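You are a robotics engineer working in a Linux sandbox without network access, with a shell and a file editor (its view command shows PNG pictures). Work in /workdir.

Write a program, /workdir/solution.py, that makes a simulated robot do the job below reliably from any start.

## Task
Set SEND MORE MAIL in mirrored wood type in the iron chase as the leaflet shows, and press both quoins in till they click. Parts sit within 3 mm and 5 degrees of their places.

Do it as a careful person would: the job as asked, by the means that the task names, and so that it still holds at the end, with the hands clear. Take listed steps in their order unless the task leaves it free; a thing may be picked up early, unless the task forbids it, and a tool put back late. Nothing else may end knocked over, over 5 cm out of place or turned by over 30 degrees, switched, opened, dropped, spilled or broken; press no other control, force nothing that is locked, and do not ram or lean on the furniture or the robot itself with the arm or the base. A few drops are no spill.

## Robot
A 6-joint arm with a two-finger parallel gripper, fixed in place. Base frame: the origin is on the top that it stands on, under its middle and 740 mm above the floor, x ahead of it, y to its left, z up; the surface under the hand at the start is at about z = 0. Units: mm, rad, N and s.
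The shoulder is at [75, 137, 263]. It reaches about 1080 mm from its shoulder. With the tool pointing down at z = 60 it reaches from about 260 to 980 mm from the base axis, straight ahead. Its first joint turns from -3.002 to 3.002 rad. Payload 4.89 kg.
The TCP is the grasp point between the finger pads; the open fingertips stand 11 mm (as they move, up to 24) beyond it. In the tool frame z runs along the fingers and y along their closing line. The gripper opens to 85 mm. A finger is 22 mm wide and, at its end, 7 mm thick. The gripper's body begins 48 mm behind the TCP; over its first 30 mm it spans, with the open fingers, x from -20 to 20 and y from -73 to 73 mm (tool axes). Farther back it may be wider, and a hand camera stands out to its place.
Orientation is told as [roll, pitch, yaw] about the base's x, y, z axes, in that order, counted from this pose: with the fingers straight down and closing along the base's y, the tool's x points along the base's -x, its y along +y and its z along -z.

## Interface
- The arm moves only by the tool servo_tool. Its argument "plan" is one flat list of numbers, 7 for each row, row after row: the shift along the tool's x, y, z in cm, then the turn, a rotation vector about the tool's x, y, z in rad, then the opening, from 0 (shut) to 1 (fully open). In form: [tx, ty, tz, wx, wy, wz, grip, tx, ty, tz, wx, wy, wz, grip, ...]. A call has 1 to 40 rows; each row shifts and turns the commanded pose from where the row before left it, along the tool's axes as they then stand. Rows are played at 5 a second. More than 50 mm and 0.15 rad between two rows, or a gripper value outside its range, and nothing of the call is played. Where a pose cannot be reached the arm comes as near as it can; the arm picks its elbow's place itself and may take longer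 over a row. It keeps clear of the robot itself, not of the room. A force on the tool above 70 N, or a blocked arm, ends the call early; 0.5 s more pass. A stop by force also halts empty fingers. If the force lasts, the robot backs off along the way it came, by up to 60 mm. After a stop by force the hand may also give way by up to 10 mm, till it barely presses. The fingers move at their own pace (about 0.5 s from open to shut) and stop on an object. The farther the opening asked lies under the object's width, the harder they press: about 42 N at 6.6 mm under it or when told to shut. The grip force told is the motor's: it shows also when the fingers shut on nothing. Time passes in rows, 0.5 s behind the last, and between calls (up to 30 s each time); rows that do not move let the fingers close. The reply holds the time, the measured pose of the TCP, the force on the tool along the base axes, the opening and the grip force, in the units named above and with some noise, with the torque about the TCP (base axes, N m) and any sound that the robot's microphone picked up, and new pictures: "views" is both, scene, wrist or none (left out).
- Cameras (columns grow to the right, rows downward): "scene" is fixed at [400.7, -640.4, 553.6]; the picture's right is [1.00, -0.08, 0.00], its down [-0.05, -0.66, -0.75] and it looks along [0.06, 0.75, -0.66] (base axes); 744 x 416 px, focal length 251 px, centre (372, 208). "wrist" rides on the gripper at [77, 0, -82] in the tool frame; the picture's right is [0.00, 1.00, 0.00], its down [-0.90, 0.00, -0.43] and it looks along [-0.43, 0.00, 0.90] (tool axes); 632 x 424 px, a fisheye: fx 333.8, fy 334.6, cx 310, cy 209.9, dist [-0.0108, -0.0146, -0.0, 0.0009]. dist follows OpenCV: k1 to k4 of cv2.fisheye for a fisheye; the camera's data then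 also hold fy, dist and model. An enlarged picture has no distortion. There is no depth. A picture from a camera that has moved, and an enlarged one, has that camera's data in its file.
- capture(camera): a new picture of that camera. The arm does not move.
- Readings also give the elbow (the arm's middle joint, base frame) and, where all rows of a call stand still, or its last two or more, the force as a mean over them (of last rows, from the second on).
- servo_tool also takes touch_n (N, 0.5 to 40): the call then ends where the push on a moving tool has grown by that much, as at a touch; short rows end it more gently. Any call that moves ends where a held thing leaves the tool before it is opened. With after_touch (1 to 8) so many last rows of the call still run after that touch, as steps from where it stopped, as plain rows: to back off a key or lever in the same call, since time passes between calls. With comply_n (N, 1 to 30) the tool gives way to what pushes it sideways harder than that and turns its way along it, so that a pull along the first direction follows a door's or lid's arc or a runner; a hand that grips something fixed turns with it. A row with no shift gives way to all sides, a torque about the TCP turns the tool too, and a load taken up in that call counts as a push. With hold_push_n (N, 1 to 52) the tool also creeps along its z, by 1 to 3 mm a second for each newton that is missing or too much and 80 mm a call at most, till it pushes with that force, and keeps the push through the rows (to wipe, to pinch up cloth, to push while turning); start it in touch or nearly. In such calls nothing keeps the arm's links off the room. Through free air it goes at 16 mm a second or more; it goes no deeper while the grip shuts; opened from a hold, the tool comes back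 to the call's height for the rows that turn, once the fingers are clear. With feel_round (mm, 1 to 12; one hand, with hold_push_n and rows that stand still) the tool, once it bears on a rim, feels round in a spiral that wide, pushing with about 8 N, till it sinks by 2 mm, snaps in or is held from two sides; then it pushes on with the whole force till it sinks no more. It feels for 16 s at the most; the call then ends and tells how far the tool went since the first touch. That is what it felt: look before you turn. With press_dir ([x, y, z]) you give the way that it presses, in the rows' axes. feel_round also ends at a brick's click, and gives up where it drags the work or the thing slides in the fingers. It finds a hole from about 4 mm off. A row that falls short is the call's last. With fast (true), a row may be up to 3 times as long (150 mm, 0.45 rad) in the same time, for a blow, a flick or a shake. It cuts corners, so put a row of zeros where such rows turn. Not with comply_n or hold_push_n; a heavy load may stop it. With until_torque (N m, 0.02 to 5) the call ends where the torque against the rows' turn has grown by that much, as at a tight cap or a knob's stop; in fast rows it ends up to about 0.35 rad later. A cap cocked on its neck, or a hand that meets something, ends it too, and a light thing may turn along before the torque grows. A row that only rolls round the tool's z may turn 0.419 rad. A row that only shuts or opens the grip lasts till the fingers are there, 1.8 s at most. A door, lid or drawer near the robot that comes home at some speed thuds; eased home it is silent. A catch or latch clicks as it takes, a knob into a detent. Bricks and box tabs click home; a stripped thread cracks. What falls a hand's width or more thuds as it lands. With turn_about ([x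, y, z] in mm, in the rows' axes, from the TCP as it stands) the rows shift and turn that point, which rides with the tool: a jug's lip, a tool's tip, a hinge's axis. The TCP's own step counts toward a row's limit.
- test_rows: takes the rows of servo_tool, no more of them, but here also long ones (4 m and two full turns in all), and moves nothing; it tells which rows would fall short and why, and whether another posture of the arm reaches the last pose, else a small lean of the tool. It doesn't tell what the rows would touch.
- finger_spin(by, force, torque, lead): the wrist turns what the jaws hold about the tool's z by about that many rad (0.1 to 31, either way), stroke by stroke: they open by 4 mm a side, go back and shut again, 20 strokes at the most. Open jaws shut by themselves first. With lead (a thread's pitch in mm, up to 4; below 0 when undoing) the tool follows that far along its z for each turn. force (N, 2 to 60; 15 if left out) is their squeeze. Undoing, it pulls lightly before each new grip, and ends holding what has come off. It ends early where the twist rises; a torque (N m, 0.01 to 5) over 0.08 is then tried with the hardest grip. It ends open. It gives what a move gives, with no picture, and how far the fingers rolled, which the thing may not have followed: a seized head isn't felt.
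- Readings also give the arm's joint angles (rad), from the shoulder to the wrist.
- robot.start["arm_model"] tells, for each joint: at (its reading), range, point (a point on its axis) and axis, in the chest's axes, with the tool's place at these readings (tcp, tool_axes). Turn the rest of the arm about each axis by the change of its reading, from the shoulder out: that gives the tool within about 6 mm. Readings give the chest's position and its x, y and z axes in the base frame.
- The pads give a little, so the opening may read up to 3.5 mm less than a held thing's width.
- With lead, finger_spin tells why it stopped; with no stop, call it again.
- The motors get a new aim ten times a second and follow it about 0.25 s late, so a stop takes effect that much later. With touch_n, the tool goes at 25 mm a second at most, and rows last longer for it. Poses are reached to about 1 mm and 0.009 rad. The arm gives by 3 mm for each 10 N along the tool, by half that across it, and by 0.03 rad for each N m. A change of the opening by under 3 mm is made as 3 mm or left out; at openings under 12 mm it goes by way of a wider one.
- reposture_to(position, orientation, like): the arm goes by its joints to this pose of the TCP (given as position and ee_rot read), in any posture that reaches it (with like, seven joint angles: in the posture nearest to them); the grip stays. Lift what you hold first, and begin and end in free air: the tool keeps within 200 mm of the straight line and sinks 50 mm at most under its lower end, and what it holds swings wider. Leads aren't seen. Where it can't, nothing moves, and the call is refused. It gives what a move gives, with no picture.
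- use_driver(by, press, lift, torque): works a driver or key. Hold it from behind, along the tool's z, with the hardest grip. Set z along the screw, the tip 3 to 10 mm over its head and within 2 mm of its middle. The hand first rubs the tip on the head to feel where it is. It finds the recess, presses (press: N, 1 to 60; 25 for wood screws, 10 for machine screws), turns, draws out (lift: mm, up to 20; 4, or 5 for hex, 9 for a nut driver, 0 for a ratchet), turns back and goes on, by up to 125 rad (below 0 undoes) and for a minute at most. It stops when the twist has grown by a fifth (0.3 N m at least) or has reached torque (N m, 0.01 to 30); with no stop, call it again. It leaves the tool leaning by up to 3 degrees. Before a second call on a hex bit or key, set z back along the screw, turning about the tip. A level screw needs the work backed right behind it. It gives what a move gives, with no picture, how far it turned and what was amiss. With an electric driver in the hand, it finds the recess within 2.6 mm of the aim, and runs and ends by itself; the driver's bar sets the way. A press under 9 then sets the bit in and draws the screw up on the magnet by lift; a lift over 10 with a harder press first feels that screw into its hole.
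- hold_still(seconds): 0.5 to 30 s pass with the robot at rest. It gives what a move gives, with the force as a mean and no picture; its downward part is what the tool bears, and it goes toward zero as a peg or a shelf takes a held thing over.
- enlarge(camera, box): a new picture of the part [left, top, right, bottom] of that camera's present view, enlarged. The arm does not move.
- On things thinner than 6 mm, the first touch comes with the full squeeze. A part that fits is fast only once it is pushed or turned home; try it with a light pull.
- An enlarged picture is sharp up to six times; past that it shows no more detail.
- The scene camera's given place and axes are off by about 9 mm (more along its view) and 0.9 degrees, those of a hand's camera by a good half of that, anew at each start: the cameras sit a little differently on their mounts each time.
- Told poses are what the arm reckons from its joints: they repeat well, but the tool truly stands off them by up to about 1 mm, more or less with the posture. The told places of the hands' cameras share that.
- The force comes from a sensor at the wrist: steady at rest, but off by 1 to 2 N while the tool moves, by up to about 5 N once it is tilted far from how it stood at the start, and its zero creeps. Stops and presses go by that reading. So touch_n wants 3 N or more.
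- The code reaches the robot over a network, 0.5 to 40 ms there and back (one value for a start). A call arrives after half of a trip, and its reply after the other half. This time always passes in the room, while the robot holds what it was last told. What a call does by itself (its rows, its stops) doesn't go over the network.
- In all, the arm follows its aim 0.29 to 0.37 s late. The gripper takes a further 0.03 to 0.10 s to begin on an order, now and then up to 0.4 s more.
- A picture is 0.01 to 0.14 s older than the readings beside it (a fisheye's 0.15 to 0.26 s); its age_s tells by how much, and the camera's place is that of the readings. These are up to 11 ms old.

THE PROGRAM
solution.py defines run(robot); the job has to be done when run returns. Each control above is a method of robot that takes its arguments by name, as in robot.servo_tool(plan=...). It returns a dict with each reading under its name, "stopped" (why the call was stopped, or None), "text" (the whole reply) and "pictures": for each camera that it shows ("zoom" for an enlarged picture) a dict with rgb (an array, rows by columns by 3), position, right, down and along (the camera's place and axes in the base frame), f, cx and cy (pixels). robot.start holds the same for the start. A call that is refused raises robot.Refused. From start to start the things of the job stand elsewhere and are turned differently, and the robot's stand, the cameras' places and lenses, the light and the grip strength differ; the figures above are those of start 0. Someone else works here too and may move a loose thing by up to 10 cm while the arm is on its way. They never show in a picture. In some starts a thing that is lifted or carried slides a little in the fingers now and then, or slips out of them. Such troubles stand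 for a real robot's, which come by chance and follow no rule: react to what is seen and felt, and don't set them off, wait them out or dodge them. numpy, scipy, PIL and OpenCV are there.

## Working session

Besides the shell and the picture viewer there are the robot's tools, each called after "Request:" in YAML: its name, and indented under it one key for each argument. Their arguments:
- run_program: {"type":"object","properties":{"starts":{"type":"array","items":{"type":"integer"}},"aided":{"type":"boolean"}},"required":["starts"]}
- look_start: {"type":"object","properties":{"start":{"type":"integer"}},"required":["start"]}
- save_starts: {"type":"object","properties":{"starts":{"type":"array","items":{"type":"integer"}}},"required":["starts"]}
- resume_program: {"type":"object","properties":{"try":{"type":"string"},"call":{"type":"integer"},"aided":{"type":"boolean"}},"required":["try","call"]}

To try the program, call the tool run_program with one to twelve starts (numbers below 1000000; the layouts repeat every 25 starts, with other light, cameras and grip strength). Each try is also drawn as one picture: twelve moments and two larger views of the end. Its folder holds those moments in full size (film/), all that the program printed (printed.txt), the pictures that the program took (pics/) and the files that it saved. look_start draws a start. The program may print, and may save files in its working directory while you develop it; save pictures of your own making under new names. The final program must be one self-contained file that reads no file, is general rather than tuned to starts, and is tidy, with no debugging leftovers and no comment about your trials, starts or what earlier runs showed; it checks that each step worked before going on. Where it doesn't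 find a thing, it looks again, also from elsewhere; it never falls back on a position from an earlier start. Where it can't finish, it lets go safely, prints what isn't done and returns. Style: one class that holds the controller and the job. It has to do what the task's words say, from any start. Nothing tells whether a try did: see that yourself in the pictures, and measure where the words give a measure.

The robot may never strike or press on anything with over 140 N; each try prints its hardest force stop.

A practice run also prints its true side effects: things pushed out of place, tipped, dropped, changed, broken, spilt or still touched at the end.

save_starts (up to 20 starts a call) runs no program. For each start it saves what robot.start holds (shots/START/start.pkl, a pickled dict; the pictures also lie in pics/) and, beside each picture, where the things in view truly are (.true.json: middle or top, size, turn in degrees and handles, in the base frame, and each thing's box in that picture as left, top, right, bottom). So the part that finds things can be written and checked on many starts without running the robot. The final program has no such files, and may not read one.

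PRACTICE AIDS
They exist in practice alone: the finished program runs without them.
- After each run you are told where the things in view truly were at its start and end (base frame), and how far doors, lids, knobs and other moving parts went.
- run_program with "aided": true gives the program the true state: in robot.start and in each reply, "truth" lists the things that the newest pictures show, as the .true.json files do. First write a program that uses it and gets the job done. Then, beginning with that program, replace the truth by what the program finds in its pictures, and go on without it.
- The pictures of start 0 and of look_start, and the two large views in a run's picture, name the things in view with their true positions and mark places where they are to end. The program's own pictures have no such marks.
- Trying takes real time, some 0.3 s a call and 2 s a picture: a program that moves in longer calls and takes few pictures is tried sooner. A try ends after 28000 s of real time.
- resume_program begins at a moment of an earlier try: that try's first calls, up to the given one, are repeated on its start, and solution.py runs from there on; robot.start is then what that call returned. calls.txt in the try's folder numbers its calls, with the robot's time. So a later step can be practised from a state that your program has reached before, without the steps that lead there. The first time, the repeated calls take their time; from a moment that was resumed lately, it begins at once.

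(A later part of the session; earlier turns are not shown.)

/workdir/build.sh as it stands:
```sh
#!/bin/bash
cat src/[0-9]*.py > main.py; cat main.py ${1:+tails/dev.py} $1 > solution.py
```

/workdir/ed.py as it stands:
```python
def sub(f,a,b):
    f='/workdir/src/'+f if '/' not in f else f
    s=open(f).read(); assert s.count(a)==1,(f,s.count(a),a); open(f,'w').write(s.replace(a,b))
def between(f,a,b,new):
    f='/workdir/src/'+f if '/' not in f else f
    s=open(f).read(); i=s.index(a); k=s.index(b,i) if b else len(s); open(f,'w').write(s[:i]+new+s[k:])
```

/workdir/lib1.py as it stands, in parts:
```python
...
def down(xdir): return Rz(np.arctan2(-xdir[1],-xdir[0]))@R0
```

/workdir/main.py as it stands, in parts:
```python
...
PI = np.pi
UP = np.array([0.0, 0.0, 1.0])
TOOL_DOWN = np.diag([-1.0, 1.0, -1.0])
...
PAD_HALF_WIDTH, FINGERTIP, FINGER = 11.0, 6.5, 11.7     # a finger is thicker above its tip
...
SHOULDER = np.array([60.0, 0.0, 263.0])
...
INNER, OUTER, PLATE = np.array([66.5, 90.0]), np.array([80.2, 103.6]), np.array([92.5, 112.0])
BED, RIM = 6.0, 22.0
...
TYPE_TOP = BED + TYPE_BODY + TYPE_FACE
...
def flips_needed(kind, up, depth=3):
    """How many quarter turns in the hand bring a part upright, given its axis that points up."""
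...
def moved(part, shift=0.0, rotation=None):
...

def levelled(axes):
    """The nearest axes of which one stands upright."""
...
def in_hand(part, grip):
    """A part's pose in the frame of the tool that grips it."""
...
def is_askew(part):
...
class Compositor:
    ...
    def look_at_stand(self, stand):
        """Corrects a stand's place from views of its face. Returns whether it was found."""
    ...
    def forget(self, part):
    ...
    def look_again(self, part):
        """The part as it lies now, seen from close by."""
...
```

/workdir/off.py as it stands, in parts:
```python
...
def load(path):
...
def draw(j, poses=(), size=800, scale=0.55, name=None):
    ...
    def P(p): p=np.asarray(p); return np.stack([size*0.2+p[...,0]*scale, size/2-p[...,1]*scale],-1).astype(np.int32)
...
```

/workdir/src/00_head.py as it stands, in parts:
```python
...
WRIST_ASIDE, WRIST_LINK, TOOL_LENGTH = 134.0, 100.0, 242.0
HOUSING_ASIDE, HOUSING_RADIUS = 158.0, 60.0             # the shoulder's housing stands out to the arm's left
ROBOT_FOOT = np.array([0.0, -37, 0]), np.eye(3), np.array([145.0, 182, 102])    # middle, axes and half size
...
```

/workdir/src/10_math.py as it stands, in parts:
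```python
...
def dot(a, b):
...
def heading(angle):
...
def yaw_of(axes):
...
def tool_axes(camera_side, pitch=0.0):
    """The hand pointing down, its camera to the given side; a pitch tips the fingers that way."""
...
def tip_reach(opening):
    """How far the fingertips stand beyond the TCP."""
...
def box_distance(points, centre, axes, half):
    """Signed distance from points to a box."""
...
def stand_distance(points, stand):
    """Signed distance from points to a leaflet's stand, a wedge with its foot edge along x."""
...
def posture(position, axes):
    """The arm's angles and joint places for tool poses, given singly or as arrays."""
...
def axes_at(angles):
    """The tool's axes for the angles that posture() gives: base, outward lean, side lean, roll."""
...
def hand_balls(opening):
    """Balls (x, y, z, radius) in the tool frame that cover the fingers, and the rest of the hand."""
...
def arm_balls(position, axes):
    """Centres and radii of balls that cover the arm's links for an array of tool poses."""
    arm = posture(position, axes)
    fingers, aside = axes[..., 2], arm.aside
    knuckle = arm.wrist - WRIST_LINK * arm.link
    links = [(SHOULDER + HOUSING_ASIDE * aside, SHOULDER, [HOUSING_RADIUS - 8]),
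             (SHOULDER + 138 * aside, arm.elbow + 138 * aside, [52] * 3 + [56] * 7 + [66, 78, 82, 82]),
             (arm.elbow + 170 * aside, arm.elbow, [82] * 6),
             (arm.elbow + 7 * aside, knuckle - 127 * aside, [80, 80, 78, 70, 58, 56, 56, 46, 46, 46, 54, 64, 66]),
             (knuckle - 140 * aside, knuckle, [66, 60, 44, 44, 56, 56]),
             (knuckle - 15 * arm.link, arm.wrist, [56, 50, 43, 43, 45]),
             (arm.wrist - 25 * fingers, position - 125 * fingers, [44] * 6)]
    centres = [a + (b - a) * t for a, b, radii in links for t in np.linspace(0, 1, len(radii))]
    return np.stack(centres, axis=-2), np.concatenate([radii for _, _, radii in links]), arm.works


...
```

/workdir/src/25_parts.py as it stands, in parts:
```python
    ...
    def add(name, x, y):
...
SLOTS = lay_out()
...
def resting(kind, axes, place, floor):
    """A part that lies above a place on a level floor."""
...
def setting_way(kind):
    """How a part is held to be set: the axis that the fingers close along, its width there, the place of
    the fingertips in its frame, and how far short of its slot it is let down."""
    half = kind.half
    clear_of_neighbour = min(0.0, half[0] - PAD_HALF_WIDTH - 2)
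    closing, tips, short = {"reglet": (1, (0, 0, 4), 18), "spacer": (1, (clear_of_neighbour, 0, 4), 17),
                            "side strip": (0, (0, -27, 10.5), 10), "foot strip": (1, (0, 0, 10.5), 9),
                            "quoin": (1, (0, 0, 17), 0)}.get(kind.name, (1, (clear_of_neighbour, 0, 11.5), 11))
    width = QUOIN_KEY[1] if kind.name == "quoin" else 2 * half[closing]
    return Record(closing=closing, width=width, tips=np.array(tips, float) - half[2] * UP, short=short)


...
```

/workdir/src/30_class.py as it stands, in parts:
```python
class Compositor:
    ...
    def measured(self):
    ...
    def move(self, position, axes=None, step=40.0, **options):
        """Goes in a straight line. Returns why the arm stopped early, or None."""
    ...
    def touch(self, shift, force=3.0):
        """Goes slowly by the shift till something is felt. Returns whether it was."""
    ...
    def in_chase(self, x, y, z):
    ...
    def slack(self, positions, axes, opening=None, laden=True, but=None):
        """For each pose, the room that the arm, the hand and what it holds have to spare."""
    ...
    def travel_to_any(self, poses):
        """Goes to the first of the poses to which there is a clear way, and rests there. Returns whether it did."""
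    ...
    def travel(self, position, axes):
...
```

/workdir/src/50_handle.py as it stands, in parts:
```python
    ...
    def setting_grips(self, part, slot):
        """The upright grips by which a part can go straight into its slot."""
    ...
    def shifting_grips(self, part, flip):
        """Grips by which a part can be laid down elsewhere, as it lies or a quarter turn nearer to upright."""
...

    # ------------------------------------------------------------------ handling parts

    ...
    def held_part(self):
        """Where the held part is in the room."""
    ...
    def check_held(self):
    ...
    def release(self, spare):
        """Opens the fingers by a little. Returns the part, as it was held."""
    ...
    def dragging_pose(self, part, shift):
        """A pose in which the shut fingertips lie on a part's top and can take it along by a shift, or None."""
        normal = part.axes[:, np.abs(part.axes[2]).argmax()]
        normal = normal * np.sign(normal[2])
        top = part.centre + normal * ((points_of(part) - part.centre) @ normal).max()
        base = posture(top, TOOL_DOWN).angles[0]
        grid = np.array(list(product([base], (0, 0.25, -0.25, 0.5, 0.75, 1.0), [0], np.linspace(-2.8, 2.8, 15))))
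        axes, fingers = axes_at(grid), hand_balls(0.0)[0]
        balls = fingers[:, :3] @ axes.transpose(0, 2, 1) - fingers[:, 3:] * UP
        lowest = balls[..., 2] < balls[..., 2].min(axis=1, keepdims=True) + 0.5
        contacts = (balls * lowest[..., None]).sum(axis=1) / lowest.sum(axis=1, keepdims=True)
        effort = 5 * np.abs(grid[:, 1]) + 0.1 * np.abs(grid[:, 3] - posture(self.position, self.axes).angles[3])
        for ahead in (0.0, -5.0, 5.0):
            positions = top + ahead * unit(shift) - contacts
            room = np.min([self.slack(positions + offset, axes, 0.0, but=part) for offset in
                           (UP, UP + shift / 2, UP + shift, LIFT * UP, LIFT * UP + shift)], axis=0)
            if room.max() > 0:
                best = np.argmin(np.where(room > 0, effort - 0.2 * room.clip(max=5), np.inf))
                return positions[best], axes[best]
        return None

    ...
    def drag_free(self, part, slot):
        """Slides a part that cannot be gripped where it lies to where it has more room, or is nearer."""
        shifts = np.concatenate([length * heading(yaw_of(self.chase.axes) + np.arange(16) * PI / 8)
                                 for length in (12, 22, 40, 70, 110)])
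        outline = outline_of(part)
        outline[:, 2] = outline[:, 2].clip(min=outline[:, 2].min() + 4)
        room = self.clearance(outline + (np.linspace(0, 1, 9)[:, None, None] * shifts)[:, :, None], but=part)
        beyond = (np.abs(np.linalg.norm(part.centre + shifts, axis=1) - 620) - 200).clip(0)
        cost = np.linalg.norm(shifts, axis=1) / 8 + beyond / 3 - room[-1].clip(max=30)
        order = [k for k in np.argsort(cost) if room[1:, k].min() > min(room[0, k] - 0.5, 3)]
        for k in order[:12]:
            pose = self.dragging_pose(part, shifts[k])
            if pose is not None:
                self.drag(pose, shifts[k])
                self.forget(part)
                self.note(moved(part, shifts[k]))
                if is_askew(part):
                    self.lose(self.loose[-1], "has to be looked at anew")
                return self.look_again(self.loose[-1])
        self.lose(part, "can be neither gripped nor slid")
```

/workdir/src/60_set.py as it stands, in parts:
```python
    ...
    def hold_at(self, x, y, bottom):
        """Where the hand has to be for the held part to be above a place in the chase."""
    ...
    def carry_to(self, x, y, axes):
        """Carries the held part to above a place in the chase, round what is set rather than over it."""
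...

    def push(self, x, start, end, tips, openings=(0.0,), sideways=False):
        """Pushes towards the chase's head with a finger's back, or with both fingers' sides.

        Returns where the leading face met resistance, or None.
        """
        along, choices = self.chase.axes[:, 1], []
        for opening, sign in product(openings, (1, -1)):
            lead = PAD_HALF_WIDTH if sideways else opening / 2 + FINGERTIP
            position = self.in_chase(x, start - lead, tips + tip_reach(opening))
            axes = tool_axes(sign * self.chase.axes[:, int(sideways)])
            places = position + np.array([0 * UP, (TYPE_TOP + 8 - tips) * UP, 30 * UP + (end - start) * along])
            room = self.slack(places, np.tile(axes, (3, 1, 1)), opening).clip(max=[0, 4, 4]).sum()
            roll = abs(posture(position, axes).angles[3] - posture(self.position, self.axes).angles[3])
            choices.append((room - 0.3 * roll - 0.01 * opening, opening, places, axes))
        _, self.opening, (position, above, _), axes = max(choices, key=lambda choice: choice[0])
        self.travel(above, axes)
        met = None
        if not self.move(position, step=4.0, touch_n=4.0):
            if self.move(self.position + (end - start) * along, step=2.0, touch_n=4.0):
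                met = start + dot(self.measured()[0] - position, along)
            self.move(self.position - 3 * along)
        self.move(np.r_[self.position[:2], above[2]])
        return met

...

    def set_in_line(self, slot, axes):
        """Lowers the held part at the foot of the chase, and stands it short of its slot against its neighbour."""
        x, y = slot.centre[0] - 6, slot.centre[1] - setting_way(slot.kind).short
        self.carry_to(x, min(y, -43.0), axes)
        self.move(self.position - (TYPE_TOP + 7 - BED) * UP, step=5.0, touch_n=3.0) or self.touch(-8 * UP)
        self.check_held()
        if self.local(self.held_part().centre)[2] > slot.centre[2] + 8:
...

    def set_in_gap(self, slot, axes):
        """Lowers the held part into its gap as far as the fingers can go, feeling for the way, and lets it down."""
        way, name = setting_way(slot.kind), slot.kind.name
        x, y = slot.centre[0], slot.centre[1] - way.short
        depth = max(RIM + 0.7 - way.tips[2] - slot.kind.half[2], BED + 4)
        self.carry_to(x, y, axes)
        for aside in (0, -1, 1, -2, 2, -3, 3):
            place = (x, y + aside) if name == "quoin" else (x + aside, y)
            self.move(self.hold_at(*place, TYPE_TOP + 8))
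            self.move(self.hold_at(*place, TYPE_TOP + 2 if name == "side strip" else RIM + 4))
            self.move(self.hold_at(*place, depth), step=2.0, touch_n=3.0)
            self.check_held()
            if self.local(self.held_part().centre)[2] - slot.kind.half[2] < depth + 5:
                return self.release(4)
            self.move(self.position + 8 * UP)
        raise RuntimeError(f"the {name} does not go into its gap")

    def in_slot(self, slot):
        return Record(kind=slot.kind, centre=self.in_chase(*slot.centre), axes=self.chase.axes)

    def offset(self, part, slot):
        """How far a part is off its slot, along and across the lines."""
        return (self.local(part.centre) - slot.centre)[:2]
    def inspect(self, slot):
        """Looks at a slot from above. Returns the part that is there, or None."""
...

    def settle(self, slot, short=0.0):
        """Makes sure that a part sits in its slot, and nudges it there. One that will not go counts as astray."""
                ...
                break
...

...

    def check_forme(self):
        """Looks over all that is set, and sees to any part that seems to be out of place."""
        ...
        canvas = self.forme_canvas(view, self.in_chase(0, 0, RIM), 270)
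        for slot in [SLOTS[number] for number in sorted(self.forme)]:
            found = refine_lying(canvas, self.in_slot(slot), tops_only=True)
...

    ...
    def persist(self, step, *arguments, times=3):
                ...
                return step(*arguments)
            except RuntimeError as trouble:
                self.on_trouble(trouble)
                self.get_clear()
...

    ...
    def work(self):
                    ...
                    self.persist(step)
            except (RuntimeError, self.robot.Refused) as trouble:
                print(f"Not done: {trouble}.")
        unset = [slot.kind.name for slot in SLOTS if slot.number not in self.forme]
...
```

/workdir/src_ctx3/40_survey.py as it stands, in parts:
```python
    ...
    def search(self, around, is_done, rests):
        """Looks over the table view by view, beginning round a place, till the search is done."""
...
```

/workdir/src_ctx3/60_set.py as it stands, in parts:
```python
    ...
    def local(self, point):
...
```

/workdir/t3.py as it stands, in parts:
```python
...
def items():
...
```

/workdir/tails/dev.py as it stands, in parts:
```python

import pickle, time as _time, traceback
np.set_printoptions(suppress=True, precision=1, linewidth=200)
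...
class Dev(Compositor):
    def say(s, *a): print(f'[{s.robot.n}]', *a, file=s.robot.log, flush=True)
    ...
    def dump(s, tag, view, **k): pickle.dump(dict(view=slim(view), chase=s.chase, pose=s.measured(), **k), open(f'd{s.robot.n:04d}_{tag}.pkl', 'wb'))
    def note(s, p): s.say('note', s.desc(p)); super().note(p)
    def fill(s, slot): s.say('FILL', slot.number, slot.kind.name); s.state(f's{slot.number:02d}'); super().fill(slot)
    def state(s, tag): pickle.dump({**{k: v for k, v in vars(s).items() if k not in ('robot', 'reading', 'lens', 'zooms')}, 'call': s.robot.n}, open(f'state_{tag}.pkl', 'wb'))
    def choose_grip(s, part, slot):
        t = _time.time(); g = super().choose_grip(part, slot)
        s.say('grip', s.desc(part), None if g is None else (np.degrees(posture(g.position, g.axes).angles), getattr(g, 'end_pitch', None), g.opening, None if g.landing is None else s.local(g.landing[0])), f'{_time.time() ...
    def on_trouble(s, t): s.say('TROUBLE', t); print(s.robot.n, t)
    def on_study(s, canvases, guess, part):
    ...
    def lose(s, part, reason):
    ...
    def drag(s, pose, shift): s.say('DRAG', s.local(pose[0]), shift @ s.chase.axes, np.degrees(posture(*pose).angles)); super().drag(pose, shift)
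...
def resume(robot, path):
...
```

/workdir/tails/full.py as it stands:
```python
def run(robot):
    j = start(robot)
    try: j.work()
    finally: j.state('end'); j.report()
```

```bash
cd /workdir && python3 - <<'EOF'
from ed import *
between('50_handle.py','''        order = [k for k in np.argsort(cost) if room[1:, k]''',None,'''        passable = [shifts[k] for k in np.argsort(cost) if room[1:, k].min() > min(room[0, k] - 0.5, 3)]
        options = [option for option in ((self.dragging_pose(part, shift), shift) for shift in passable) if option[0]]
        if not options:
            self.lose(part, "can be neither gripped nor slid")
        promising = (option for option in options[:50] if self.choose_grip(part, slot, 0.85 * option[1]))
        pose, shift = options[0] if is_askew(part) else next(promising, options[self.random.integers(len(options))])
        self.drag(pose, shift)
        self.forget(part)
        self.note(moved(part, shift))
        if is_askew(part):
            self.lose(self.loose[-1], "has to be looked at anew")
        self.look_again(self.loose[-1])
''')
between('50_handle.py','    def choose_grip(','    # ------------------------------------------------------------------ handling','''    def choose_grip(self, part, slot, shift=0.0):
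        """The grip to take a part by, were it shifted, with the pose to lay it down in unless it can go
        straight into its slot. None if there is no such grip."""
        upright = not flips_needed(part.kind, levelled(part.axes)[2])
        loose, others = self.loose, [other for other in self.loose if other is not part]
        part = moved(part, shift)
        try:
            self.loose = others + [part]
            for grip in self.setting_grips(part, slot)[:1] if upright and not is_askew(part) else []:
                return Record(**vars(grip), landing=None)
            for flip in (True, False)[upright:]:
                self.loose = others + [part]
                for grip in self.shifting_grips(part, flip)[:12:4]:
                    self.loose = others
                    landing = self.landing(in_hand(part, grip), grip, slot)
                    if landing is not None:
                        return Record(**vars(grip), landing=landing)
            return None
        finally:
            self.loose = loose

''')
sub('50_handle.py','for length in (12, 22, 40, 70, 110)','for length in (12, 22, 40, 70, 110, 160)')
sub('50_handle.py','''(0, 0.25, -0.25, 0.5, 0.75, 1.0), [0], np.linspace(-2.8, 2.8, 15))))''','''(0, 0.25, -0.25, 0.5, 0.75, 1.0), (0, 0.3, -0.3),
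                                     np.linspace(-2.8, 2.8, 15))))''')
sub('50_handle.py','effort = 5 * np.abs(grid[:, 1]) + 0.1','effort = np.abs(grid[:, 1:3]) @ [5, 7] + 0.1')
sub('/workdir/tails/dev.py','''    def choose_grip(s, part, slot):
''','''    def choose_grip(s, part, slot, *shift):
        if shift: return super().choose_grip(part, slot, *shift)
''')
EOF
./build.sh; cat > t19.py <<'EOF'
from off import *
j=load('runs/015_start0/state_survey.pkl')
p=[p for p in j.loose if np.linalg.norm(p.centre)>1080][0]; print(p.centre,p.axes)
top=p.centre+4.3*UP
base=posture(top,TOOL_DOWN).angles[0]
for lean in (.5,.6,.75,.85,1,1.1,1.2):
  for roll in (0,1.57,-1.57):
    ax=axes_at(np.array([base,lean,0,roll])); pos=top-24*ax[:,2]+5*UP
    c,r,w=arm_balls(pos[None],ax[None]); a=posture(pos,ax)
    print(lean,roll,a.span.round(),w,(c[0][:,2]-r).min().round(),(j.stand_distance(c[0])-r).min().round(),(j.stand_distance(c[0])-r).argmin(), j.slack(pos[None],ax[None],0.0,but=p))
cv2.imwrite('v/a.png',draw(j,[(pos,ax)]))
EOF
python3 t19.py;  time python3 t7.py runs/015_start0/state_*.pkl runs/018_start1/state_*.pkl runs/025_start4/state_s00.pkl
```

```text
[1080.7 -171.4    4. ] [[ 1.  -0.   0.2]
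 [ 0.2  0.  -1. ]
 [ 0.   1.   0. ]]
0.5 0 814.0 [False] 100.0 -71.0 12 [-100.]
0.5 1.57 814.0 [False] 100.0 -71.0 12 [-100.]
0.5 -1.57 814.0 [False] 100.0 -71.0 12 [-100.]
0.6 0 798.0 [ True] 92.0 -41.0 12 [-45.8]
0.6 1.57 798.0 [ True] 92.0 -41.0 12 [-45.8]
0.6 -1.57 798.0 [ True] 92.0 -41.0 12 [-45.8]
0.75 0 782.0 [ True] 73.0 -31.0 12 [-35.8]
0.75 1.57 782.0 [ True] 73.0 -31.0 12 [-35.8]
0.75 -1.57 782.0 [ True] 73.0 -31.0 12 [-35.8]
0.85 0 775.0 [ True] 46.0 -34.0 12 [-39.4]
0.85 1.57 775.0 [ True] 46.0 -34.0 12 [-39.4]
0.85 -1.57 775.0 [ True] 46.0 -34.0 12 [-39.4]
1 0 772.0 [ True] 4.0 -50.0 12 [-55.4]
1 1.57 772.0 [ True] 4.0 -50.0 12 [-55.4]
1 -1.57 772.0 [ True] 4.0 -50.0 12 [-55.4]
1.1 0 775.0 [ True] -25.0 -67.0 12 [-72.]
1.1 1.57 775.0 [ True] -25.0 -67.0 12 [-72.]
1.1 -1.57 775.0 [ True] -25.0 -67.0 12 [-72.]
1.2 0 782.0 [ True] -54.0 -81.0 12 [-86.2]
1.2 1.57 782.0 [ True] -54.0 -81.0 12 [-86.2]
1.2 -1.57 782.0 [ True] -54.0 -81.0 12 [-86.2]
runs/015_start0/state_survey.pkl []
9 reglet NONE [ 163.1 -290.3    4.3] 1094.0 0.2s
the reglet can be neither gripped nor slid
[1, 1, 1, 1, 3, 1, 1, 1, 1, 1, 1, 1, 1, 1, 1, 1, 1, 3, 3] 37
runs/018_start1/state_survey.pkl []
9 reglet NONE [ 205.7 -261.6    4.3] 1022.0 0.2s
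   drag [-147.8   61.2    0. ] [-15.8  27.2  19.4 -96.2] True
18 quoin NONE [428.  -32.1   9. ] 1050.0 0.4s
   drag [-147.8   61.2    0. ] [  7.9  28.6   0.  -91.7] True
[1, 1, 1, 1, 3, 1, 1, 1, 1, 4, 2, 1, 1, 1, 1, 1, 1, 3, 4] 49
runs/025_start4/state_s00.pkl []
3 D NONE [-340.3  236.9   10. ] 818.0 0.8s
   drag [  8.4 -20.3   0. ] [-95.8 -14.3   0.1  69. ] True
[1, 1, 2, 3, 3, 1, 2, 2, 2, 3, 1, 1, 1, 1, 1, 1, 1, 2, 2] 32
real	1m58.399s
user	1m58.508s
sys	0m0.084s
```

```bash
cd /workdir && grep -c leant runs/*/log.txt | grep -v ':0'; grep -n "FILL 9" -A14 runs/020_start0/log.txt | cut -c1-200 | head -40
```

```text
runs/016_start10/log.txt:2
runs/025_start3/log.txt:6
runs/025_start4/log.txt:4
runs/026_start3/log.txt:2
runs/027_start3/log.txt:16
runs/028_start3/log.txt:26
122:[318] FILL 9 reglet
123-[318] grip reglet at [ 163.1 -290.3    4.3] up [0. 1. 0.] yaw -32.5 q 0.90 (array([-23.9,  32.2,  21.4, 149.8]), np.float64(-0.9075712110370513), np.float64(30.0), array([-341.1,  -39.1,  114.6]))
124-   #319 t478 rows17  [  87.4 -240.8   70.3] F [0.5, 0.1, 0.6] op 30.0 0.1 
125-   #320 enlarge
126-[320] note reglet at [ 164.8 -291.3    4.3] up [0. 1. 0.] yaw -32.4 q 0.98
127-   #321 t479 rows1  [ 101.  -251.3   49.4] F [0.4, -0.1, 1.2] op 30.0 0.1 
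128-   #322 t480 rows6 T [ 116.  -260.    28.1] F [0.4, -0.3, 0.4] op 30.0 0.0 
129-   #323 t482 rows1  [ 115.9 -260.1   28.1] F [0.5, -0.3, 0.6] op 16.0 28.8 
130-   #324 t483 rows2  [ 115.9 -260.1   28.1] F [0.7, -0.2, 0.7] op 16.0 29.8 
131-   #325 t484 rows3  [ 115.8 -259.9   64.2] F [0.7, 0.1, 0.1] op 16.0 29.0 
132-   #326 t490 rows29  [-342.3  -41.   151.7] F [0.2, -0.6, -0.7] op 16.0 29.5 
133-   #327 enlarge
134-[327] held reglet shift [ 0.   0.  -1.2] pitch -1.6 q 0.9
135-   #328 t491 rows1  [-340.7  -38.6  124.2] F [0.0, -0.5, -0.3] op 16.0 29.1 
136-   #329 t493 rows6 T [-341.   -39.1  112.4] F [-0.1, -0.3, 0.8] op 16.0 28.6 
```

View /workdir/v/a.png

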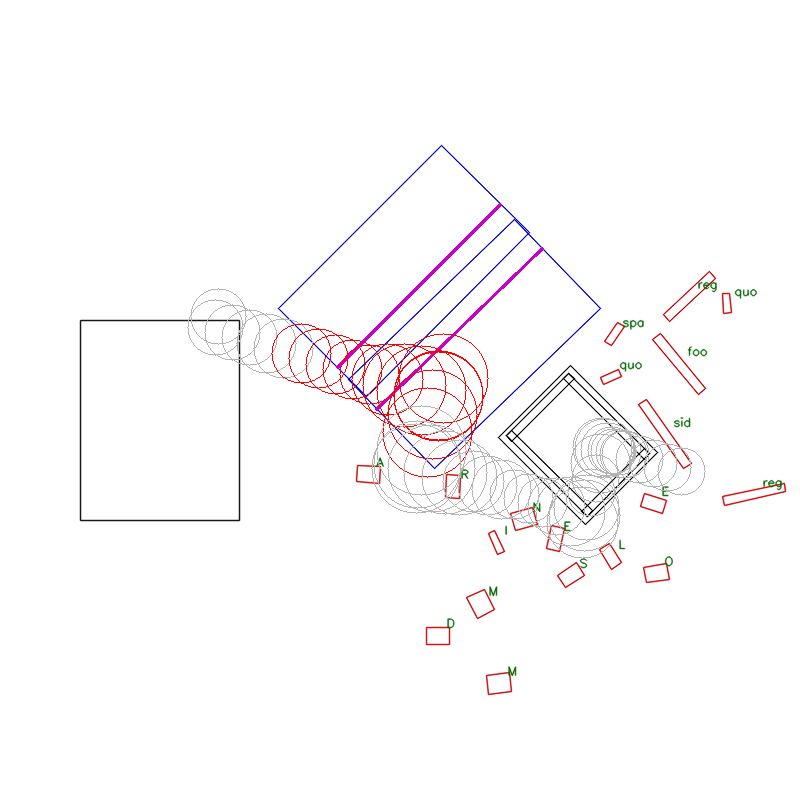

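```bash
cd /workdir && cat > tails/x.py <<'EOF'
def run(robot):
    j = resume(robot, '025_start3/state_s00.pkl')
    j.opening = 0.0; j.wariness = 2.0
    rng = np.random.default_rng(2); N = 120000
    pos = np.c_[rng.uniform(300, 1100, N), rng.uniform(-450, 750, N), rng.uniform(130, 480, N)]
    ang = np.c_[np.arctan2(pos[:, 1], pos[:, 0]) - 0.18, rng.uniform(-0.8, 1.3, N), rng.uniform(-1, 1, N), rng.uniform(-2, 2, N)]
    for _ in range(3): ang[:, 0] = posture(pos, axes_at(ang)).angles[:, 0]
    ax = axes_at(ang); res = []
    for k in range(0, N, 10000):
        out = []
        for dz in (0, 60):
            c, r, w = arm_balls(pos[k:k + 10000] - dz * UP, ax[k:k + 10000]); d = j.stand_distance(c) - r
            out += [d.min(axis=1), d.argmin(axis=1), w, np.take_along_axis(c[..., 2], d.argmin(axis=1)[:, None], 1)[:, 0] - 0.3 * r[d.argmin(axis=1)]]
        res.append(np.array(out).T)
    res = np.concatenate(res); hb = np.concatenate(hand_balls(0.0)); data = []
    ok = (res[:, 2] > 0) & (res[:, 6] > 0) & (res[:, 0] > 10) & (res[:, 0] < 25) & (res[:, 4] < -15) & (res[:, 7] > 265) & (ang[:, 0] > -0.45)
    for lo, hi, n in ((3, 8, 7), (8, 11, 7), (11, 15, 8), (15, 21, 7), (21, 25, 7), (25, 30, 6), (30, 36, 10), (36, 41, 8), (41, 48, 6)):
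        ks = [k for k in np.flatnonzero(ok & (res[:, 5] >= lo) & (res[:, 5] < hi))[:200] if (j.stand_distance(pos[k] - 90 * UP + hb[:, :3] @ ax[k].T) - hb[:, 3]).min() > 10 and j.slack(pos[k][None], ax[k][None])[0] > 4][:n]
        print(lo, len(ks))
        for k in sorted(ks, key=lambda k: ang[k, 0]):
            j.wariness = 8.0
            try:
                j.travel_to_any([(j.position + h * UP, j.axes) for h in (120, 60)])
                if not j.travel_to_any([(pos[k] + 50 * UP * posture(pos[k] + 50 * UP, ax[k]).works, ax[k])]): continue
            except RuntimeError: print('hit on the way'); continue
            j.move(pos[k]); trace = []
            for _ in range(24):
                j.move(j.position - 3.5 * UP)
                hit = re.search(r'the (.*) leant on something, up to (\d+)', j.reading['text'])
                trace.append((j.measured(), j.reading['joint angles'], hit and hit.groups()))
                if hit or np.abs(j.reading['ft_force']).max() > 6: break
            data.append(trace); j.move(pos[k])
        pickle.dump((data, j.stands), open('contacts.pkl', 'wb'))
    for s in j.stands: j.look_at_stand(s)
    print(len(data), sum(t[-1][2] is not None for t in data))
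EOF
./build.sh tails/x.py
```

```text
(no output)
```

Request:
resume_program:
  try: "025_start3"
  call: 87

```text
start 3: the program ran to its end; ended at 569 s after 302 calls; force stops 0; side effects: none; picture: runs/029_start3/film.png
truly, at the start (base frame, mm): side furniture strip middle [879.0, 20.0, 8.0], turned -43.0 degrees; letter s block middle [300.0, -261.0, 12.0], turned -9.0 degrees; letter e block middle [457.0, -469.0, 12.0], turned 103.0 degrees; letter n block middle [482.0, -152.0, 12.0], turned 73.0 degrees; letter d block middle [681.0, -491.0, 12.0], turned -111.0 degrees; thin reglet strip middle [965.0, -43.0, 4.0], turned -29.0 degrees; letter m block middle [637.0, -418.0, 12.0], turned 156.0 degrees; letter o block middle [466.0, -316.0, 12.0], turned 3.0 degrees; letter r block middle [789.0, -319.0, 12.0], turned -151.0 degrees; letter e block middle [567.0, -205.0, 12.0], turned 171.0 degrees; thin reglet strip middle [1078.0, 66.0, 4.0], turned -15.0 degrees; letter m block middle [412.0, -268.0, 12.0], turned -138.0 degrees; letter a block middle [578.0, -320.0, 12.0], turned -132.0 degrees; letter i block middle [638.0, -230.0, 12.0], turned -168.0 degrees; letter l block middle [559.0, -133.0, 12.0], turned 151.0 degrees; blank spacer middle [800.0, 291.0, 8.0], turned 53.0 degrees
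truly, at the end (base frame, mm): side furniture strip middle [879.0, 20.0, 8.0], turned -43.0 degrees; letter s block middle [300.0, -261.0, 12.0], turned -9.0 degrees; letter e block middle [457.0, -469.0, 12.0], turned 103.0 degrees; letter n block middle [482.0, -152.0, 12.0], turned 73.0 degrees; letter d block middle [681.0, -491.0, 12.0], turned -111.0 degrees; thin reglet strip middle [965.0, -43.0, 4.0], turned -29.0 degrees; letter m block middle [637.0, -418.0, 12.0], turned 156.0 degrees; letter o block middle [466.0, -316.0, 12.0], turned 3.0 degrees; letter r block middle [789.0, -319.0, 12.0], turned -151.0 degrees; letter e block middle [567.0, -205.0, 12.0], turned 171.0 degrees; thin reglet strip middle [1078.0, 66.0, 4.0], turned -15.0 degrees; letter m block middle [412.0, -268.0, 12.0], turned -138.0 degrees; letter a block middle [578.0, -320.0, 12.0], turned -132.0 degrees; letter i block middle [638.0, -230.0, 12.0], turned -168.0 degrees; letter l block middle [559.0, -133.0, 12.0], turned 151.0 degrees; blank spacer middle [800.0, 291.0, 8.0], turned 53.0 degrees
3 0
8 0
11 8
15 0
21 0
25 0
30 10
36 8
41 0
23 23
```

```bash
cd /workdir && grep STAND runs/029_start3/log.txt; cat > t20.py <<'EOF'
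from off import *
data=[]
for f in sys.argv[1:]:
    d,stands=pickle.load(open(f,'rb')); data+=d
j=load('runs/025_start3/state_s00.pkl'); stands=j.stands
edge=[]
for s in stands:
    e=np.concatenate([np.c_[np.linspace(-210,210,141),np.full(141,151),np.full(141,264.5)]]+[np.c_[np.full(50,x),np.linspace(0,151,50),np.linspace(3,264.5,50)] for x in (-210,210)])
    edge.append(s.centre+e@s.axes.T)
edge=np.concatenate(edge)
def frames(pos,ax,q):
    base=q[0]; ah,aside=heading(np.array(base)),heading(np.array(base+PI/2))
    u=np.sin(q[1])*ah+np.cos(q[1])*UP; el=SHOULDER+425*u
    f=np.sin(q[1]+q[3])*ah+np.cos(q[1]+q[3])*UP; kn=el+392*f
    a=posture(pos,ax)
    F=lambda d:np.column_stack([d,aside,np.cross(d,aside)])
    return dict(upper=(SHOULDER,F(u)),fore=(el,F(f)),w1=(kn,F(a.link)),w2=(a.wrist,np.column_stack([ax[:,2],np.cross(a.link,ax[:,2]),a.link])))
names=[];P=[]
for t in data:
    (pos,ax),q,hit=t[-1]
    if hit is None: continue
    fr=frames(pos,ax,q); P.append({n:(edge-o)@A for n,(o,A) in fr.items()}); names.append((hit[0],int(hit[1]),len(t)))
B=dict(upper=[(-58,122,71,205,58),(122,302,92,184,46),(302,483,71,205,58)],fore=[(-58,105,-50,75,58),(105,268,-31,45,38),(268,432,-50,60,42)],w1=[(-45,45,60,175,42)])
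def bd(p,b): return box_distance(p,np.array([(b[0]+b[1])/2,(b[2]+b[3])/2,0]),np.eye(3),np.array([(b[1]-b[0])/2,(b[3]-b[2])/2,b[4]]))
if __name__=='__main__':
  for p,n in zip(P,names):
    out=sorted((bd(p[k],b).min().round(1),k,i,p[k][bd(p[k],b).argmin()].round()) for k in B for i,b in enumerate(B[k]))
    print(n,[(float(a),b,c,d.tolist()) for a,b,c,d in out[:2]])
EOF
python3 t20.py runs/029_start3/contacts.pkl
```

```text
[387] STAND True [-18.6 146.1   0.3] -> [-19.6 145.4   0.3] -0.7 room 39.0
[389] STAND True [ 32.2 559.1   0.3] -> [ 35.2 561.    0.3] 179.7 room 11.0
('upper arm', 7, 9) [(5.1, 'upper', 2, [302.0, 108.0, -63.0]), (8.3, 'fore', 0, [71.0, 78.0, -66.0])]
('upper arm', 5, 9) [(5.7, 'upper', 2, [300.0, 105.0, -63.0]), (9.6, 'fore', 0, [72.0, 79.0, -67.0])]
('upper arm', 8, 7) [(2.5, 'fore', 0, [83.0, 76.0, -60.0]), (4.8, 'upper', 2, [302.0, 98.0, -63.0])]
('upper arm', 13, 10) [(-0.5, 'fore', 0, [81.0, 74.0, -57.0]), (4.1, 'upper', 2, [302.0, 100.0, -62.0])]
('upper arm', 9, 6) [(-8.2, 'fore', 0, [88.0, 67.0, -50.0]), (4.1, 'upper', 2, [301.0, 92.0, -62.0])]
('forearm', 9, 7) [(5.7, 'w1', 0, [-50.0, 178.0, -41.0]), (6.9, 'fore', 2, [437.0, 15.0, -46.0])]
('forearm', 6, 9) [(-5.0, 'fore', 2, [427.0, 47.0, -36.0]), (-0.9, 'w1', 0, [-35.0, 61.0, -40.0])]
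('forearm', 4, 7) [(2.3, 'w1', 0, [-47.0, 109.0, -43.0]), (4.9, 'fore', 2, [436.0, -19.0, -44.0])]
('forearm', 7, 7) [(3.8, 'fore', 2, [435.0, 31.0, -45.0]), (27.3, 'w1', 0, [20.0, 47.0, -66.0])]
('forearm', 9, 10) [(-3.6, 'w1', 0, [-41.0, 95.0, -38.0]), (-3.5, 'fore', 2, [429.0, -29.0, -37.0])]
('forearm', 7, 7) [(2.7, 'fore', 2, [434.0, 33.0, -43.0]), (23.6, 'w1', 0, [-34.0, 38.0, -51.0])]
('forearm', 9, 8) [(-2.4, 'fore', 2, [430.0, 42.0, -38.0]), (18.8, 'w1', 0, [-20.0, 43.0, -50.0])]
('forearm', 5, 7) [(0.7, 'fore', 2, [431.0, 37.0, -43.0]), (23.9, 'w1', 0, [-30.0, 37.0, -50.0])]
('forearm', 5, 10) [(15.9, 'fore', 2, [369.0, 18.0, -58.0]), (39.4, 'w1', 0, [-74.0, 33.0, -38.0])]
('forearm', 6, 7) [(8.6, 'fore', 2, [431.0, 12.0, -51.0]), (44.2, 'w1', 0, [-55.0, 24.0, -65.0])]
('forearm', 30, 11) [(-13.2, 'w1', 0, [-31.0, 78.0, -29.0]), (-2.9, 'fore', 2, [419.0, 57.0, -39.0])]
('forearm', 21, 11) [(-9.9, 'w1', 0, [-35.0, 100.0, -31.0]), (2.4, 'fore', 2, [423.0, 60.0, -44.0])]
('forearm', 32, 11) [(-9.6, 'w1', 0, [-35.0, 102.0, -32.0]), (-2.6, 'fore', 2, [423.0, 55.0, -39.0])]
('forearm', 9, 9) [(4.4, 'w1', 0, [-49.0, 159.0, -43.0]), (47.2, 'fore', 2, [410.0, 91.0, -77.0])]
('forearm', 22, 11) [(-11.1, 'w1', 0, [-34.0, 104.0, -30.0]), (27.6, 'fore', 2, [400.0, 80.0, -61.0])]
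('forearm', 11, 8) [(1.2, 'w1', 0, [-46.0, 141.0, -42.0]), (55.7, 'fore', 2, [398.0, 98.0, -83.0])]
('forearm', 13, 10) [(-7.9, 'w1', 0, [-37.0, 109.0, -34.0]), (30.5, 'fore', 2, [395.0, 82.0, -63.0])]
('forearm', 11, 10) [(-9.5, 'w1', 0, [-27.0, 70.0, -32.0]), (-2.4, 'fore', 2, [413.0, 58.0, -37.0])]
```

```bash
cd /workdir && cat > t21.py <<'EOF'
from t20 import *
def cap(p,a0,a1,l,r): return (np.sqrt((p[:,0]-p[:,0].clip(a0,a1))**2+(p[:,1]-l)**2+p[:,2]**2)-r).min()
up=[(p['upper'],n[1]) for p,n in zip(P,names) if n[0]=='upper arm']
for loc,ang,F in (([455.9,147.7,60.5],[13.9,0,0,5.6],5),):
    pos=j.in_chase(*loc); ax=axes_at(np.radians(ang)); o,A=frames(pos,ax,[0.241,1.367,0,0.326])['upper']; up.append(((edge-o)@A,F))
for p,F in up:
    d=np.sqrt((p[:,0]-p[:,0].clip(0,425))**2+(p[:,1]-138)**2+p[:,2]**2); print(F,d.min().round(1),p[d.argmin()].round(), [round(cap(p,a0,425,l,0),1) for l in (138,128) for a0 in (330,360,390,425)])
fo=[(p,n[1]) for p,n in zip(P,names) if n[0]=='forearm']
for p,F in fo: print(F, round(cap(p['fore'],340,392,10,0),1), round(cap(p['w1'],0,0,134,0),1), round(cap(p['w1'],0,40,134,0),1))
for p,n in zip(P,names):
    if n[0]=='upper arm': print('fore elbow free at', [round(cap(p['fore'],0,a1,l,0),1) for l in (7,20) for a1 in (30,60,100)])
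EOF
python3 t21.py runs/029_start3/contacts.pkl
cat > t19.py <<'EOF'
from off import *
j=load('runs/015_start0/state_survey.pkl')
pos=j.in_chase(116,-260,28.1); ax=axes_at(np.radians([-23.9,32.2,21.4,149.8]))
c,r,w=arm_balls(pos[None],ax[None]); print((j.stand_distance(c[0])).round()[1:22]); print(r[1:22])
EOF
python3 t19.py
```

```text
7 69.0 [319. 120. -67.] [np.float64(69.4), np.float64(73.8), np.float64(82.3), np.float64(95.8), np.float64(68.0), np.float64(74.4), np.float64(84.5), np.float64(99.4)]
5 69.8 [319. 119. -67.] [np.float64(70.2), np.float64(74.5), np.float64(82.8), np.float64(96.2), np.float64(68.8), np.float64(75.0), np.float64(84.9), np.float64(99.7)]
8 71.6 [329. 117. -68.] [np.float64(71.6), np.float64(73.9), np.float64(80.3), np.float64(91.6), np.float64(69.2), np.float64(73.5), np.float64(81.6), np.float64(94.5)]
13 70.4 [328. 119. -68.] [np.float64(70.4), np.float64(73.0), np.float64(79.7), np.float64(91.6), np.float64(68.2), np.float64(72.8), np.float64(81.3), np.float64(94.6)]
9 72.8 [338. 117. -70.] [np.float64(72.8), np.float64(74.0), np.float64(79.0), np.float64(89.1), np.float64(69.9), np.float64(72.9), np.float64(79.8), np.float64(91.5)]
5 77.4 [363. 114. -73.] [np.float64(77.4), np.float64(77.4), np.float64(78.8), np.float64(84.6), np.float64(74.3), np.float64(74.6), np.float64(77.7), np.float64(85.3)]
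9 64.5 68.4 68.4
6 60.9 64.5 64.5
4 67.6 68.6 68.6
7 65.0 111.1 105.6
9 64.6 67.7 67.7
7 64.9 112.6 112.6
9 61.2 104.9 104.9
5 63.0 111.8 111.8
5 58.4 130.3 130.3
6 63.9 138.1 138.1
30 60.6 43.9 43.9
21 68.0 49.8 49.8
32 63.7 55.4 55.4
9 112.0 61.6 61.6
22 92.7 45.7 45.7
11 120.6 62.4 62.4
13 95.7 55.6 55.6
11 64.2 76.1 76.1
fore elbow free at [np.float64(91.3), np.float64(91.2), np.float64(91.2), np.float64(85.9), np.float64(85.2), np.float64(85.2)]
fore elbow free at [np.float64(92.0), np.float64(92.0), np.float64(92.0), np.float64(86.7), np.float64(86.1), np.float64(86.1)]
fore elbow free at [np.float64(86.4), np.float64(85.8), np.float64(85.8), np.float64(81.8), np.float64(79.6), np.float64(79.6)]
fore elbow free at [np.float64(85.0), np.float64(83.9), np.float64(83.9), np.float64(80.1), np.float64(77.1), np.float64(77.1)]
fore elbow free at [np.float64(79.8), np.float64(75.6), np.float64(75.4), np.float64(75.6), np.float64(69.0), np.float64(67.8)]
[196. 171. 146. 121.  97.  73.  58.  60.  77.  77.  78.  90. 109. 133. 125. 133. 142. 151. 166. 186. 182.]
[52. 52. 52. 56. 56. 56. 56. 56. 56. 56. 66. 78. 82. 82. 82. 82. 82. 82. 82. 82. 80.]
```

```bash
cd /workdir && cat > t21.py <<'EOF'
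from t20 import *
def cap(p,a0,a1,l,r): return (np.sqrt((p[:,0]-p[:,0].clip(a0,a1))**2+(p[:,1]-l)**2+p[:,2]**2)-r).min()
fo=[(p,n[1]) for p,n in zip(P,names) if n[0]=='forearm']
def res(x): return [min(cap(p['fore'],x[0],x[1],x[2],x[3]),cap(p['w1'],x[4],x[4],x[5],x[6]),cap(p['w1'][:,[1,0,2]],40,134,0,x[7]))+F/10 for p,F in fo]
r=least_squares(res,[370,392,10,64,0,150,60,42]); print(r.x,r.fun)
EOF
python3 t21.py runs/029_start3/contacts.pkl
```

```text
[566.3 394.2   7.7  64.1 -22.1 132.3  44.   40.1] [ 0.1 -2.3  1.4  1.  -1.3  1.  -1.8 -0.6  0.4 -0.7 -0.2  0.1  3.1 -2.2 -1.   2.5  0.5 -0. ]
```

```bash
cd /workdir && python3 - <<'EOF'
from ed import *
between('src/10_math.py', "    links = [(SHOULDER + HOUSING_ASIDE", "    centres = [a +", '''    links = [(SHOULDER + 133 * aside, arm.elbow + 133 * aside, [74] * 3 + [50] * 9 + [76] * 3),
             (arm.elbow + 7 * aside, knuckle - 127 * aside, [71, 71, 71, 64, 46] + [42] * 7 + [65]),
             (knuckle - 90 * aside, knuckle, [42] * 4),
             (knuckle - 23 * arm.link, arm.wrist, [45] * 5),
             (arm.wrist - 25 * fingers, position - 125 * fingers, [44] * 6)]
''')
sub('00_head.py','HOUSING_ASIDE, HOUSING_RADIUS = 158.0, 60.0 ','HOUSING_ASIDE, HOUSING_RADIUS = 142.0, 76.0 ')
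EOF
./build.sh; (python3 t7.py runs/015_start0/state_*.pkl runs/018_start{1,5}/state_*.pkl > /tmp/a.txt &  python3 t7.py runs/017_start10/state_*.pkl runs/018_start7/state_*.pkl runs/025_start{3,4}/state_s00.pkl; wait; cat /tmp/a.txt)
```

```text
runs/017_start10/state_survey.pkl []
[2, 1, 1, 1, 3, 1, 1, 1, 1, 3, 1, 1, 1, 1, 1, 1, 2, 3, 2] 4
runs/018_start7/state_survey.pkl []
[1, 2, 1, 1, 3, 1, 1, 1, 2, 3, 2, 1, 2, 1, 1, 1, 1, 2, 2] 6
runs/025_start3/state_s00.pkl []
[1, 1, 1, 1, 3, 1, 1, 1, 1, 3, 1, 1, 1, 1, 1, 1, 2, 3, 2] 3
runs/025_start4/state_s00.pkl []
3 D NONE [-340.3  236.9   10. ] 818.0 0.8s
   drag [12. -0.  0.] [-95.9 -14.3   0.1  46.1] True
[1, 1, 2, 3, 3, 1, 2, 2, 2, 3, 1, 1, 1, 1, 1, 1, 1, 2, 2] 21
runs/015_start0/state_survey.pkl []
[1, 1, 1, 1, 3, 1, 1, 1, 1, 3, 1, 1, 1, 1, 1, 1, 1, 3, 3] 4
runs/018_start1/state_survey.pkl []
9 reglet NONE [ 205.7 -261.6    4.3] 1022.0 0.2s
   drag [-147.8   61.2    0. ] [-10.6  28.6  -0.2 -68.4] True
18 quoin NONE [428.  -32.1   9. ] 1050.0 0.4s
   drag [-147.8   61.2    0. ] [  8.   28.6  -0.  -91.7] True
[1, 1, 1, 1, 3, 1, 1, 1, 1, 4, 2, 1, 1, 1, 1, 1, 1, 3, 4] 40
runs/018_start5/state_survey.pkl ['reglet']
[1, 1, 1, 1, 4, 2, 1, 1, 1, 1, 1, 2, 1, 1, 1, 1, 3, 2] 8
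```

```bash
cd /workdir && python3 - <<'EOF'
from ed import *
sub('50_handle.py','cost = np.linalg.norm(shifts, axis=1) / 8 + beyond / 3 -','cost = np.linalg.norm(shifts, axis=1) / 5 + beyond / 6 -')
sub('25_parts.py','"foot strip": (1, (0, 0, 10.5), 9)','"foot strip": (1, (0, 0, 11), 12)')
between('60_set.py','    def push(self','    def set_in_line','''    def push(self, x, start, end, tips, astride=False):
        """Pushes towards the chase's head with the shut fingers' back, or with the sides of the spread ones.

        Returns where the leading face met resistance, or None.
        """
        along, choices = self.chase.axes[:, 1], []
        self.opening, lead = (60.0, PAD_HALF_WIDTH) if astride else (0.0, FINGERTIP)
        position = self.in_chase(x, start - lead, tips + tip_reach(self.opening))
        above = position + (TYPE_TOP + 8 - tips) * UP
        for sign in (1, -1):
            axes = tool_axes(sign * self.chase.axes[:, int(astride)])
            places = np.array([position, above, position + 30 * UP + (end - start) * along])
            room = self.slack(places, np.tile(axes, (3, 1, 1))).clip(max=[0, 4, 4]).sum()
            roll = abs(posture(position, axes).angles[3] - posture(self.position, self.axes).angles[3])
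            choices.append((room - 0.3 * roll, axes))
        self.travel(above, max(choices, key=lambda choice: choice[0])[1])
        met = None
        if not self.move(position, step=4.0, touch_n=4.0):
            if self.move(self.position + (end - start) * along, step=2.0, touch_n=4.0):
                met = start + dot(self.measured()[0] - position, along)
            self.move(self.position - 3 * along)
        self.move(np.r_[self.position[:2], above[2]])
        return met

    def push_up(self, slot):
        """Pushes a part towards the chase's head. Returns how far short of its slot it was felt to stop, or None."""
        kind = slot.kind
        x, y, _ = self.local(self.forme[slot.number].centre)
        bump = (FINGER - FINGERTIP) * bool(kind.face)       # type stands high enough to meet the finger's thick part
        start = max(y - kind.half[1] - bump - 3.5, 2 * FINGERTIP + 2 - INNER[1])
        home = slot.centre[1] - kind.half[1] - bump
        if kind.name == "reglet":
            met = self.push(x, start, home + 7, BED + 2, astride=True)
        else:
            limit = INNER[0] - PAD_HALF_WIDTH - 2.5
            met = self.push(np.clip(x + setting_way(kind).tips[0], -limit, limit), start, home + 7, RIM - 4.7)
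        return None if met is None else home - met

    def nudge(self, slot, x, y=0.0):
        """Slides a part in the chase with the fingertips on its top."""
        shift = self.chase.axes @ [x, y, 0]
        pose = self.dragging_pose(self.forme[slot.number], shift)
        if pose is not None:
            self.drag(pose, shift)

''')
between('60_set.py','    def set_in_gap','    def in_slot','''    def set_in_gap(self, slot, axes):
        """Lowers the held part into its gap as far as the fingers can go, feeling for the way, and lets it down."""
        way, name = setting_way(slot.kind), slot.kind.name
        x, y = slot.centre[0], slot.centre[1] - way.short
        tips = way.tips[2] + slot.kind.half[2]
        depth = max(RIM + 1.5 - tips, BED + 4)
        self.carry_to(x, y, axes)
        for aside in (0, -1, 1, -2, 2, -3, 3):
            place = (x, y + aside) if name == "quoin" else (x + aside, y)
            self.move(self.hold_at(*place, TYPE_TOP + 8))
            self.move(self.hold_at(*place, TYPE_TOP + 2 if name == "side strip" else RIM + 4))
            self.move(self.hold_at(*place, depth), step=2.0, touch_n=3.0)
            self.check_held()
            if self.local(self.held_part().centre)[2] - slot.kind.half[2] < depth + 5:
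                if name == "foot strip":            # with the fingers above the type, it can go right up to it
                    self.move(self.hold_at(*place, TYPE_TOP + 1 - tips))
                    self.touch((way.short + 1) * self.chase.axes[:, 1])
                return self.release(4)
            self.move(self.position + 8 * UP)
        raise RuntimeError(f"the {name} does not go into its gap")

''')
between('60_set.py','    def settle(','    def check_forme','''    def settle(self, slot, short=None):
        """Makes sure that a part sits in its slot, and nudges it there. One that will not go counts as astray."""
        for tolerance in (1.6, 1.9, 2.2, 2.6):
            part = self.inspect(slot)
            if part is None:
                break
            self.forme[slot.number] = part
            x, y = self.offset(part, slot)
            straight = abs(yaw_of(self.chase.axes.T @ part.axes)) < 0.03 * tolerance
            if max(abs(x), -y - 0.5, short or 0.0) < tolerance and straight:
                return
            if abs(x) >= tolerance:
                self.nudge(slot, -x - np.sign(x) * (slot.kind.name != "quoin"))
            if slot.kind.name != "quoin":
                short = self.push_up(slot)
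        self.lose(self.forme.pop(slot.number), "does not sit in its slot")

    def settle_by_touch(self, slot):
        """Like settle(), for the foot strip, which is hard to see on the dark bed."""
        for _ in range(4):
            self.forme[slot.number] = self.in_slot(slot)
            short = self.push_up(slot)
            if short is not None and abs(short) < 2.6:
                return
            self.forme[slot.number] = moved(self.in_slot(slot), -8 * self.chase.axes[:, 1])
            self.nudge(slot, 0.0, 8.0)
        self.lose(self.forme.pop(slot.number), "does not lie against the type")

    def set_part(self, slot):
        """Sets the held part in its slot."""
        name, axes, clicks = slot.kind.name, self.held.grip.end[1], self.clicks
        part = self.set_in_gap(slot, axes) if name == "quoin" or "strip" in name else self.set_in_line(slot, axes)
        self.forme[slot.number] = resting(part.kind, levelled(part.axes), part.centre, self.table + BED)
        self.move(np.r_[self.position[:2], self.table + TYPE_TOP + 12 + tip_reach(0)], step=10.0)
        if name == "foot strip":
            self.settle_by_touch(slot)
        else:
            self.settle(slot, None if name == "quoin" else self.push_up(slot))
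        if name == "quoin" and self.clicks > clicks:
            self.locked.add(slot.number)

''')
sub('60_set.py','''for number in sorted(self.forme)]:''','''for number in sorted(self.forme) if SLOTS[number].kind.name != "foot strip"]:''')
sub('60_set.py','''            except RuntimeError as trouble:
                self.on_trouble''','''            except (RuntimeError, self.robot.Refused) as trouble:
                self.on_trouble''')
sub('/workdir/tails/dev.py',"s.state(f's{slot.number:02d}')","os.path.exists(f'state_s{slot.number:02d}.pkl') or s.state(f's{slot.number:02d}')")
sub('/workdir/tails/dev.py',"import pickle,","import os, pickle,")
sub('/workdir/tails/dev.py',"""    def on_trouble(s, t): s.say('TROUBLE', t); print(s.robot.n, t)""","""    troubles = 0
    def on_trouble(s, t):
        s.say('TROUBLE', t); print(s.robot.n, t); s.troubles += 1
        if s.troubles > 9: raise KeyError('too many troubles')""")
EOF
./build.sh tails/full.py; python3 -c "import solution"
```

```text
(no output)
```

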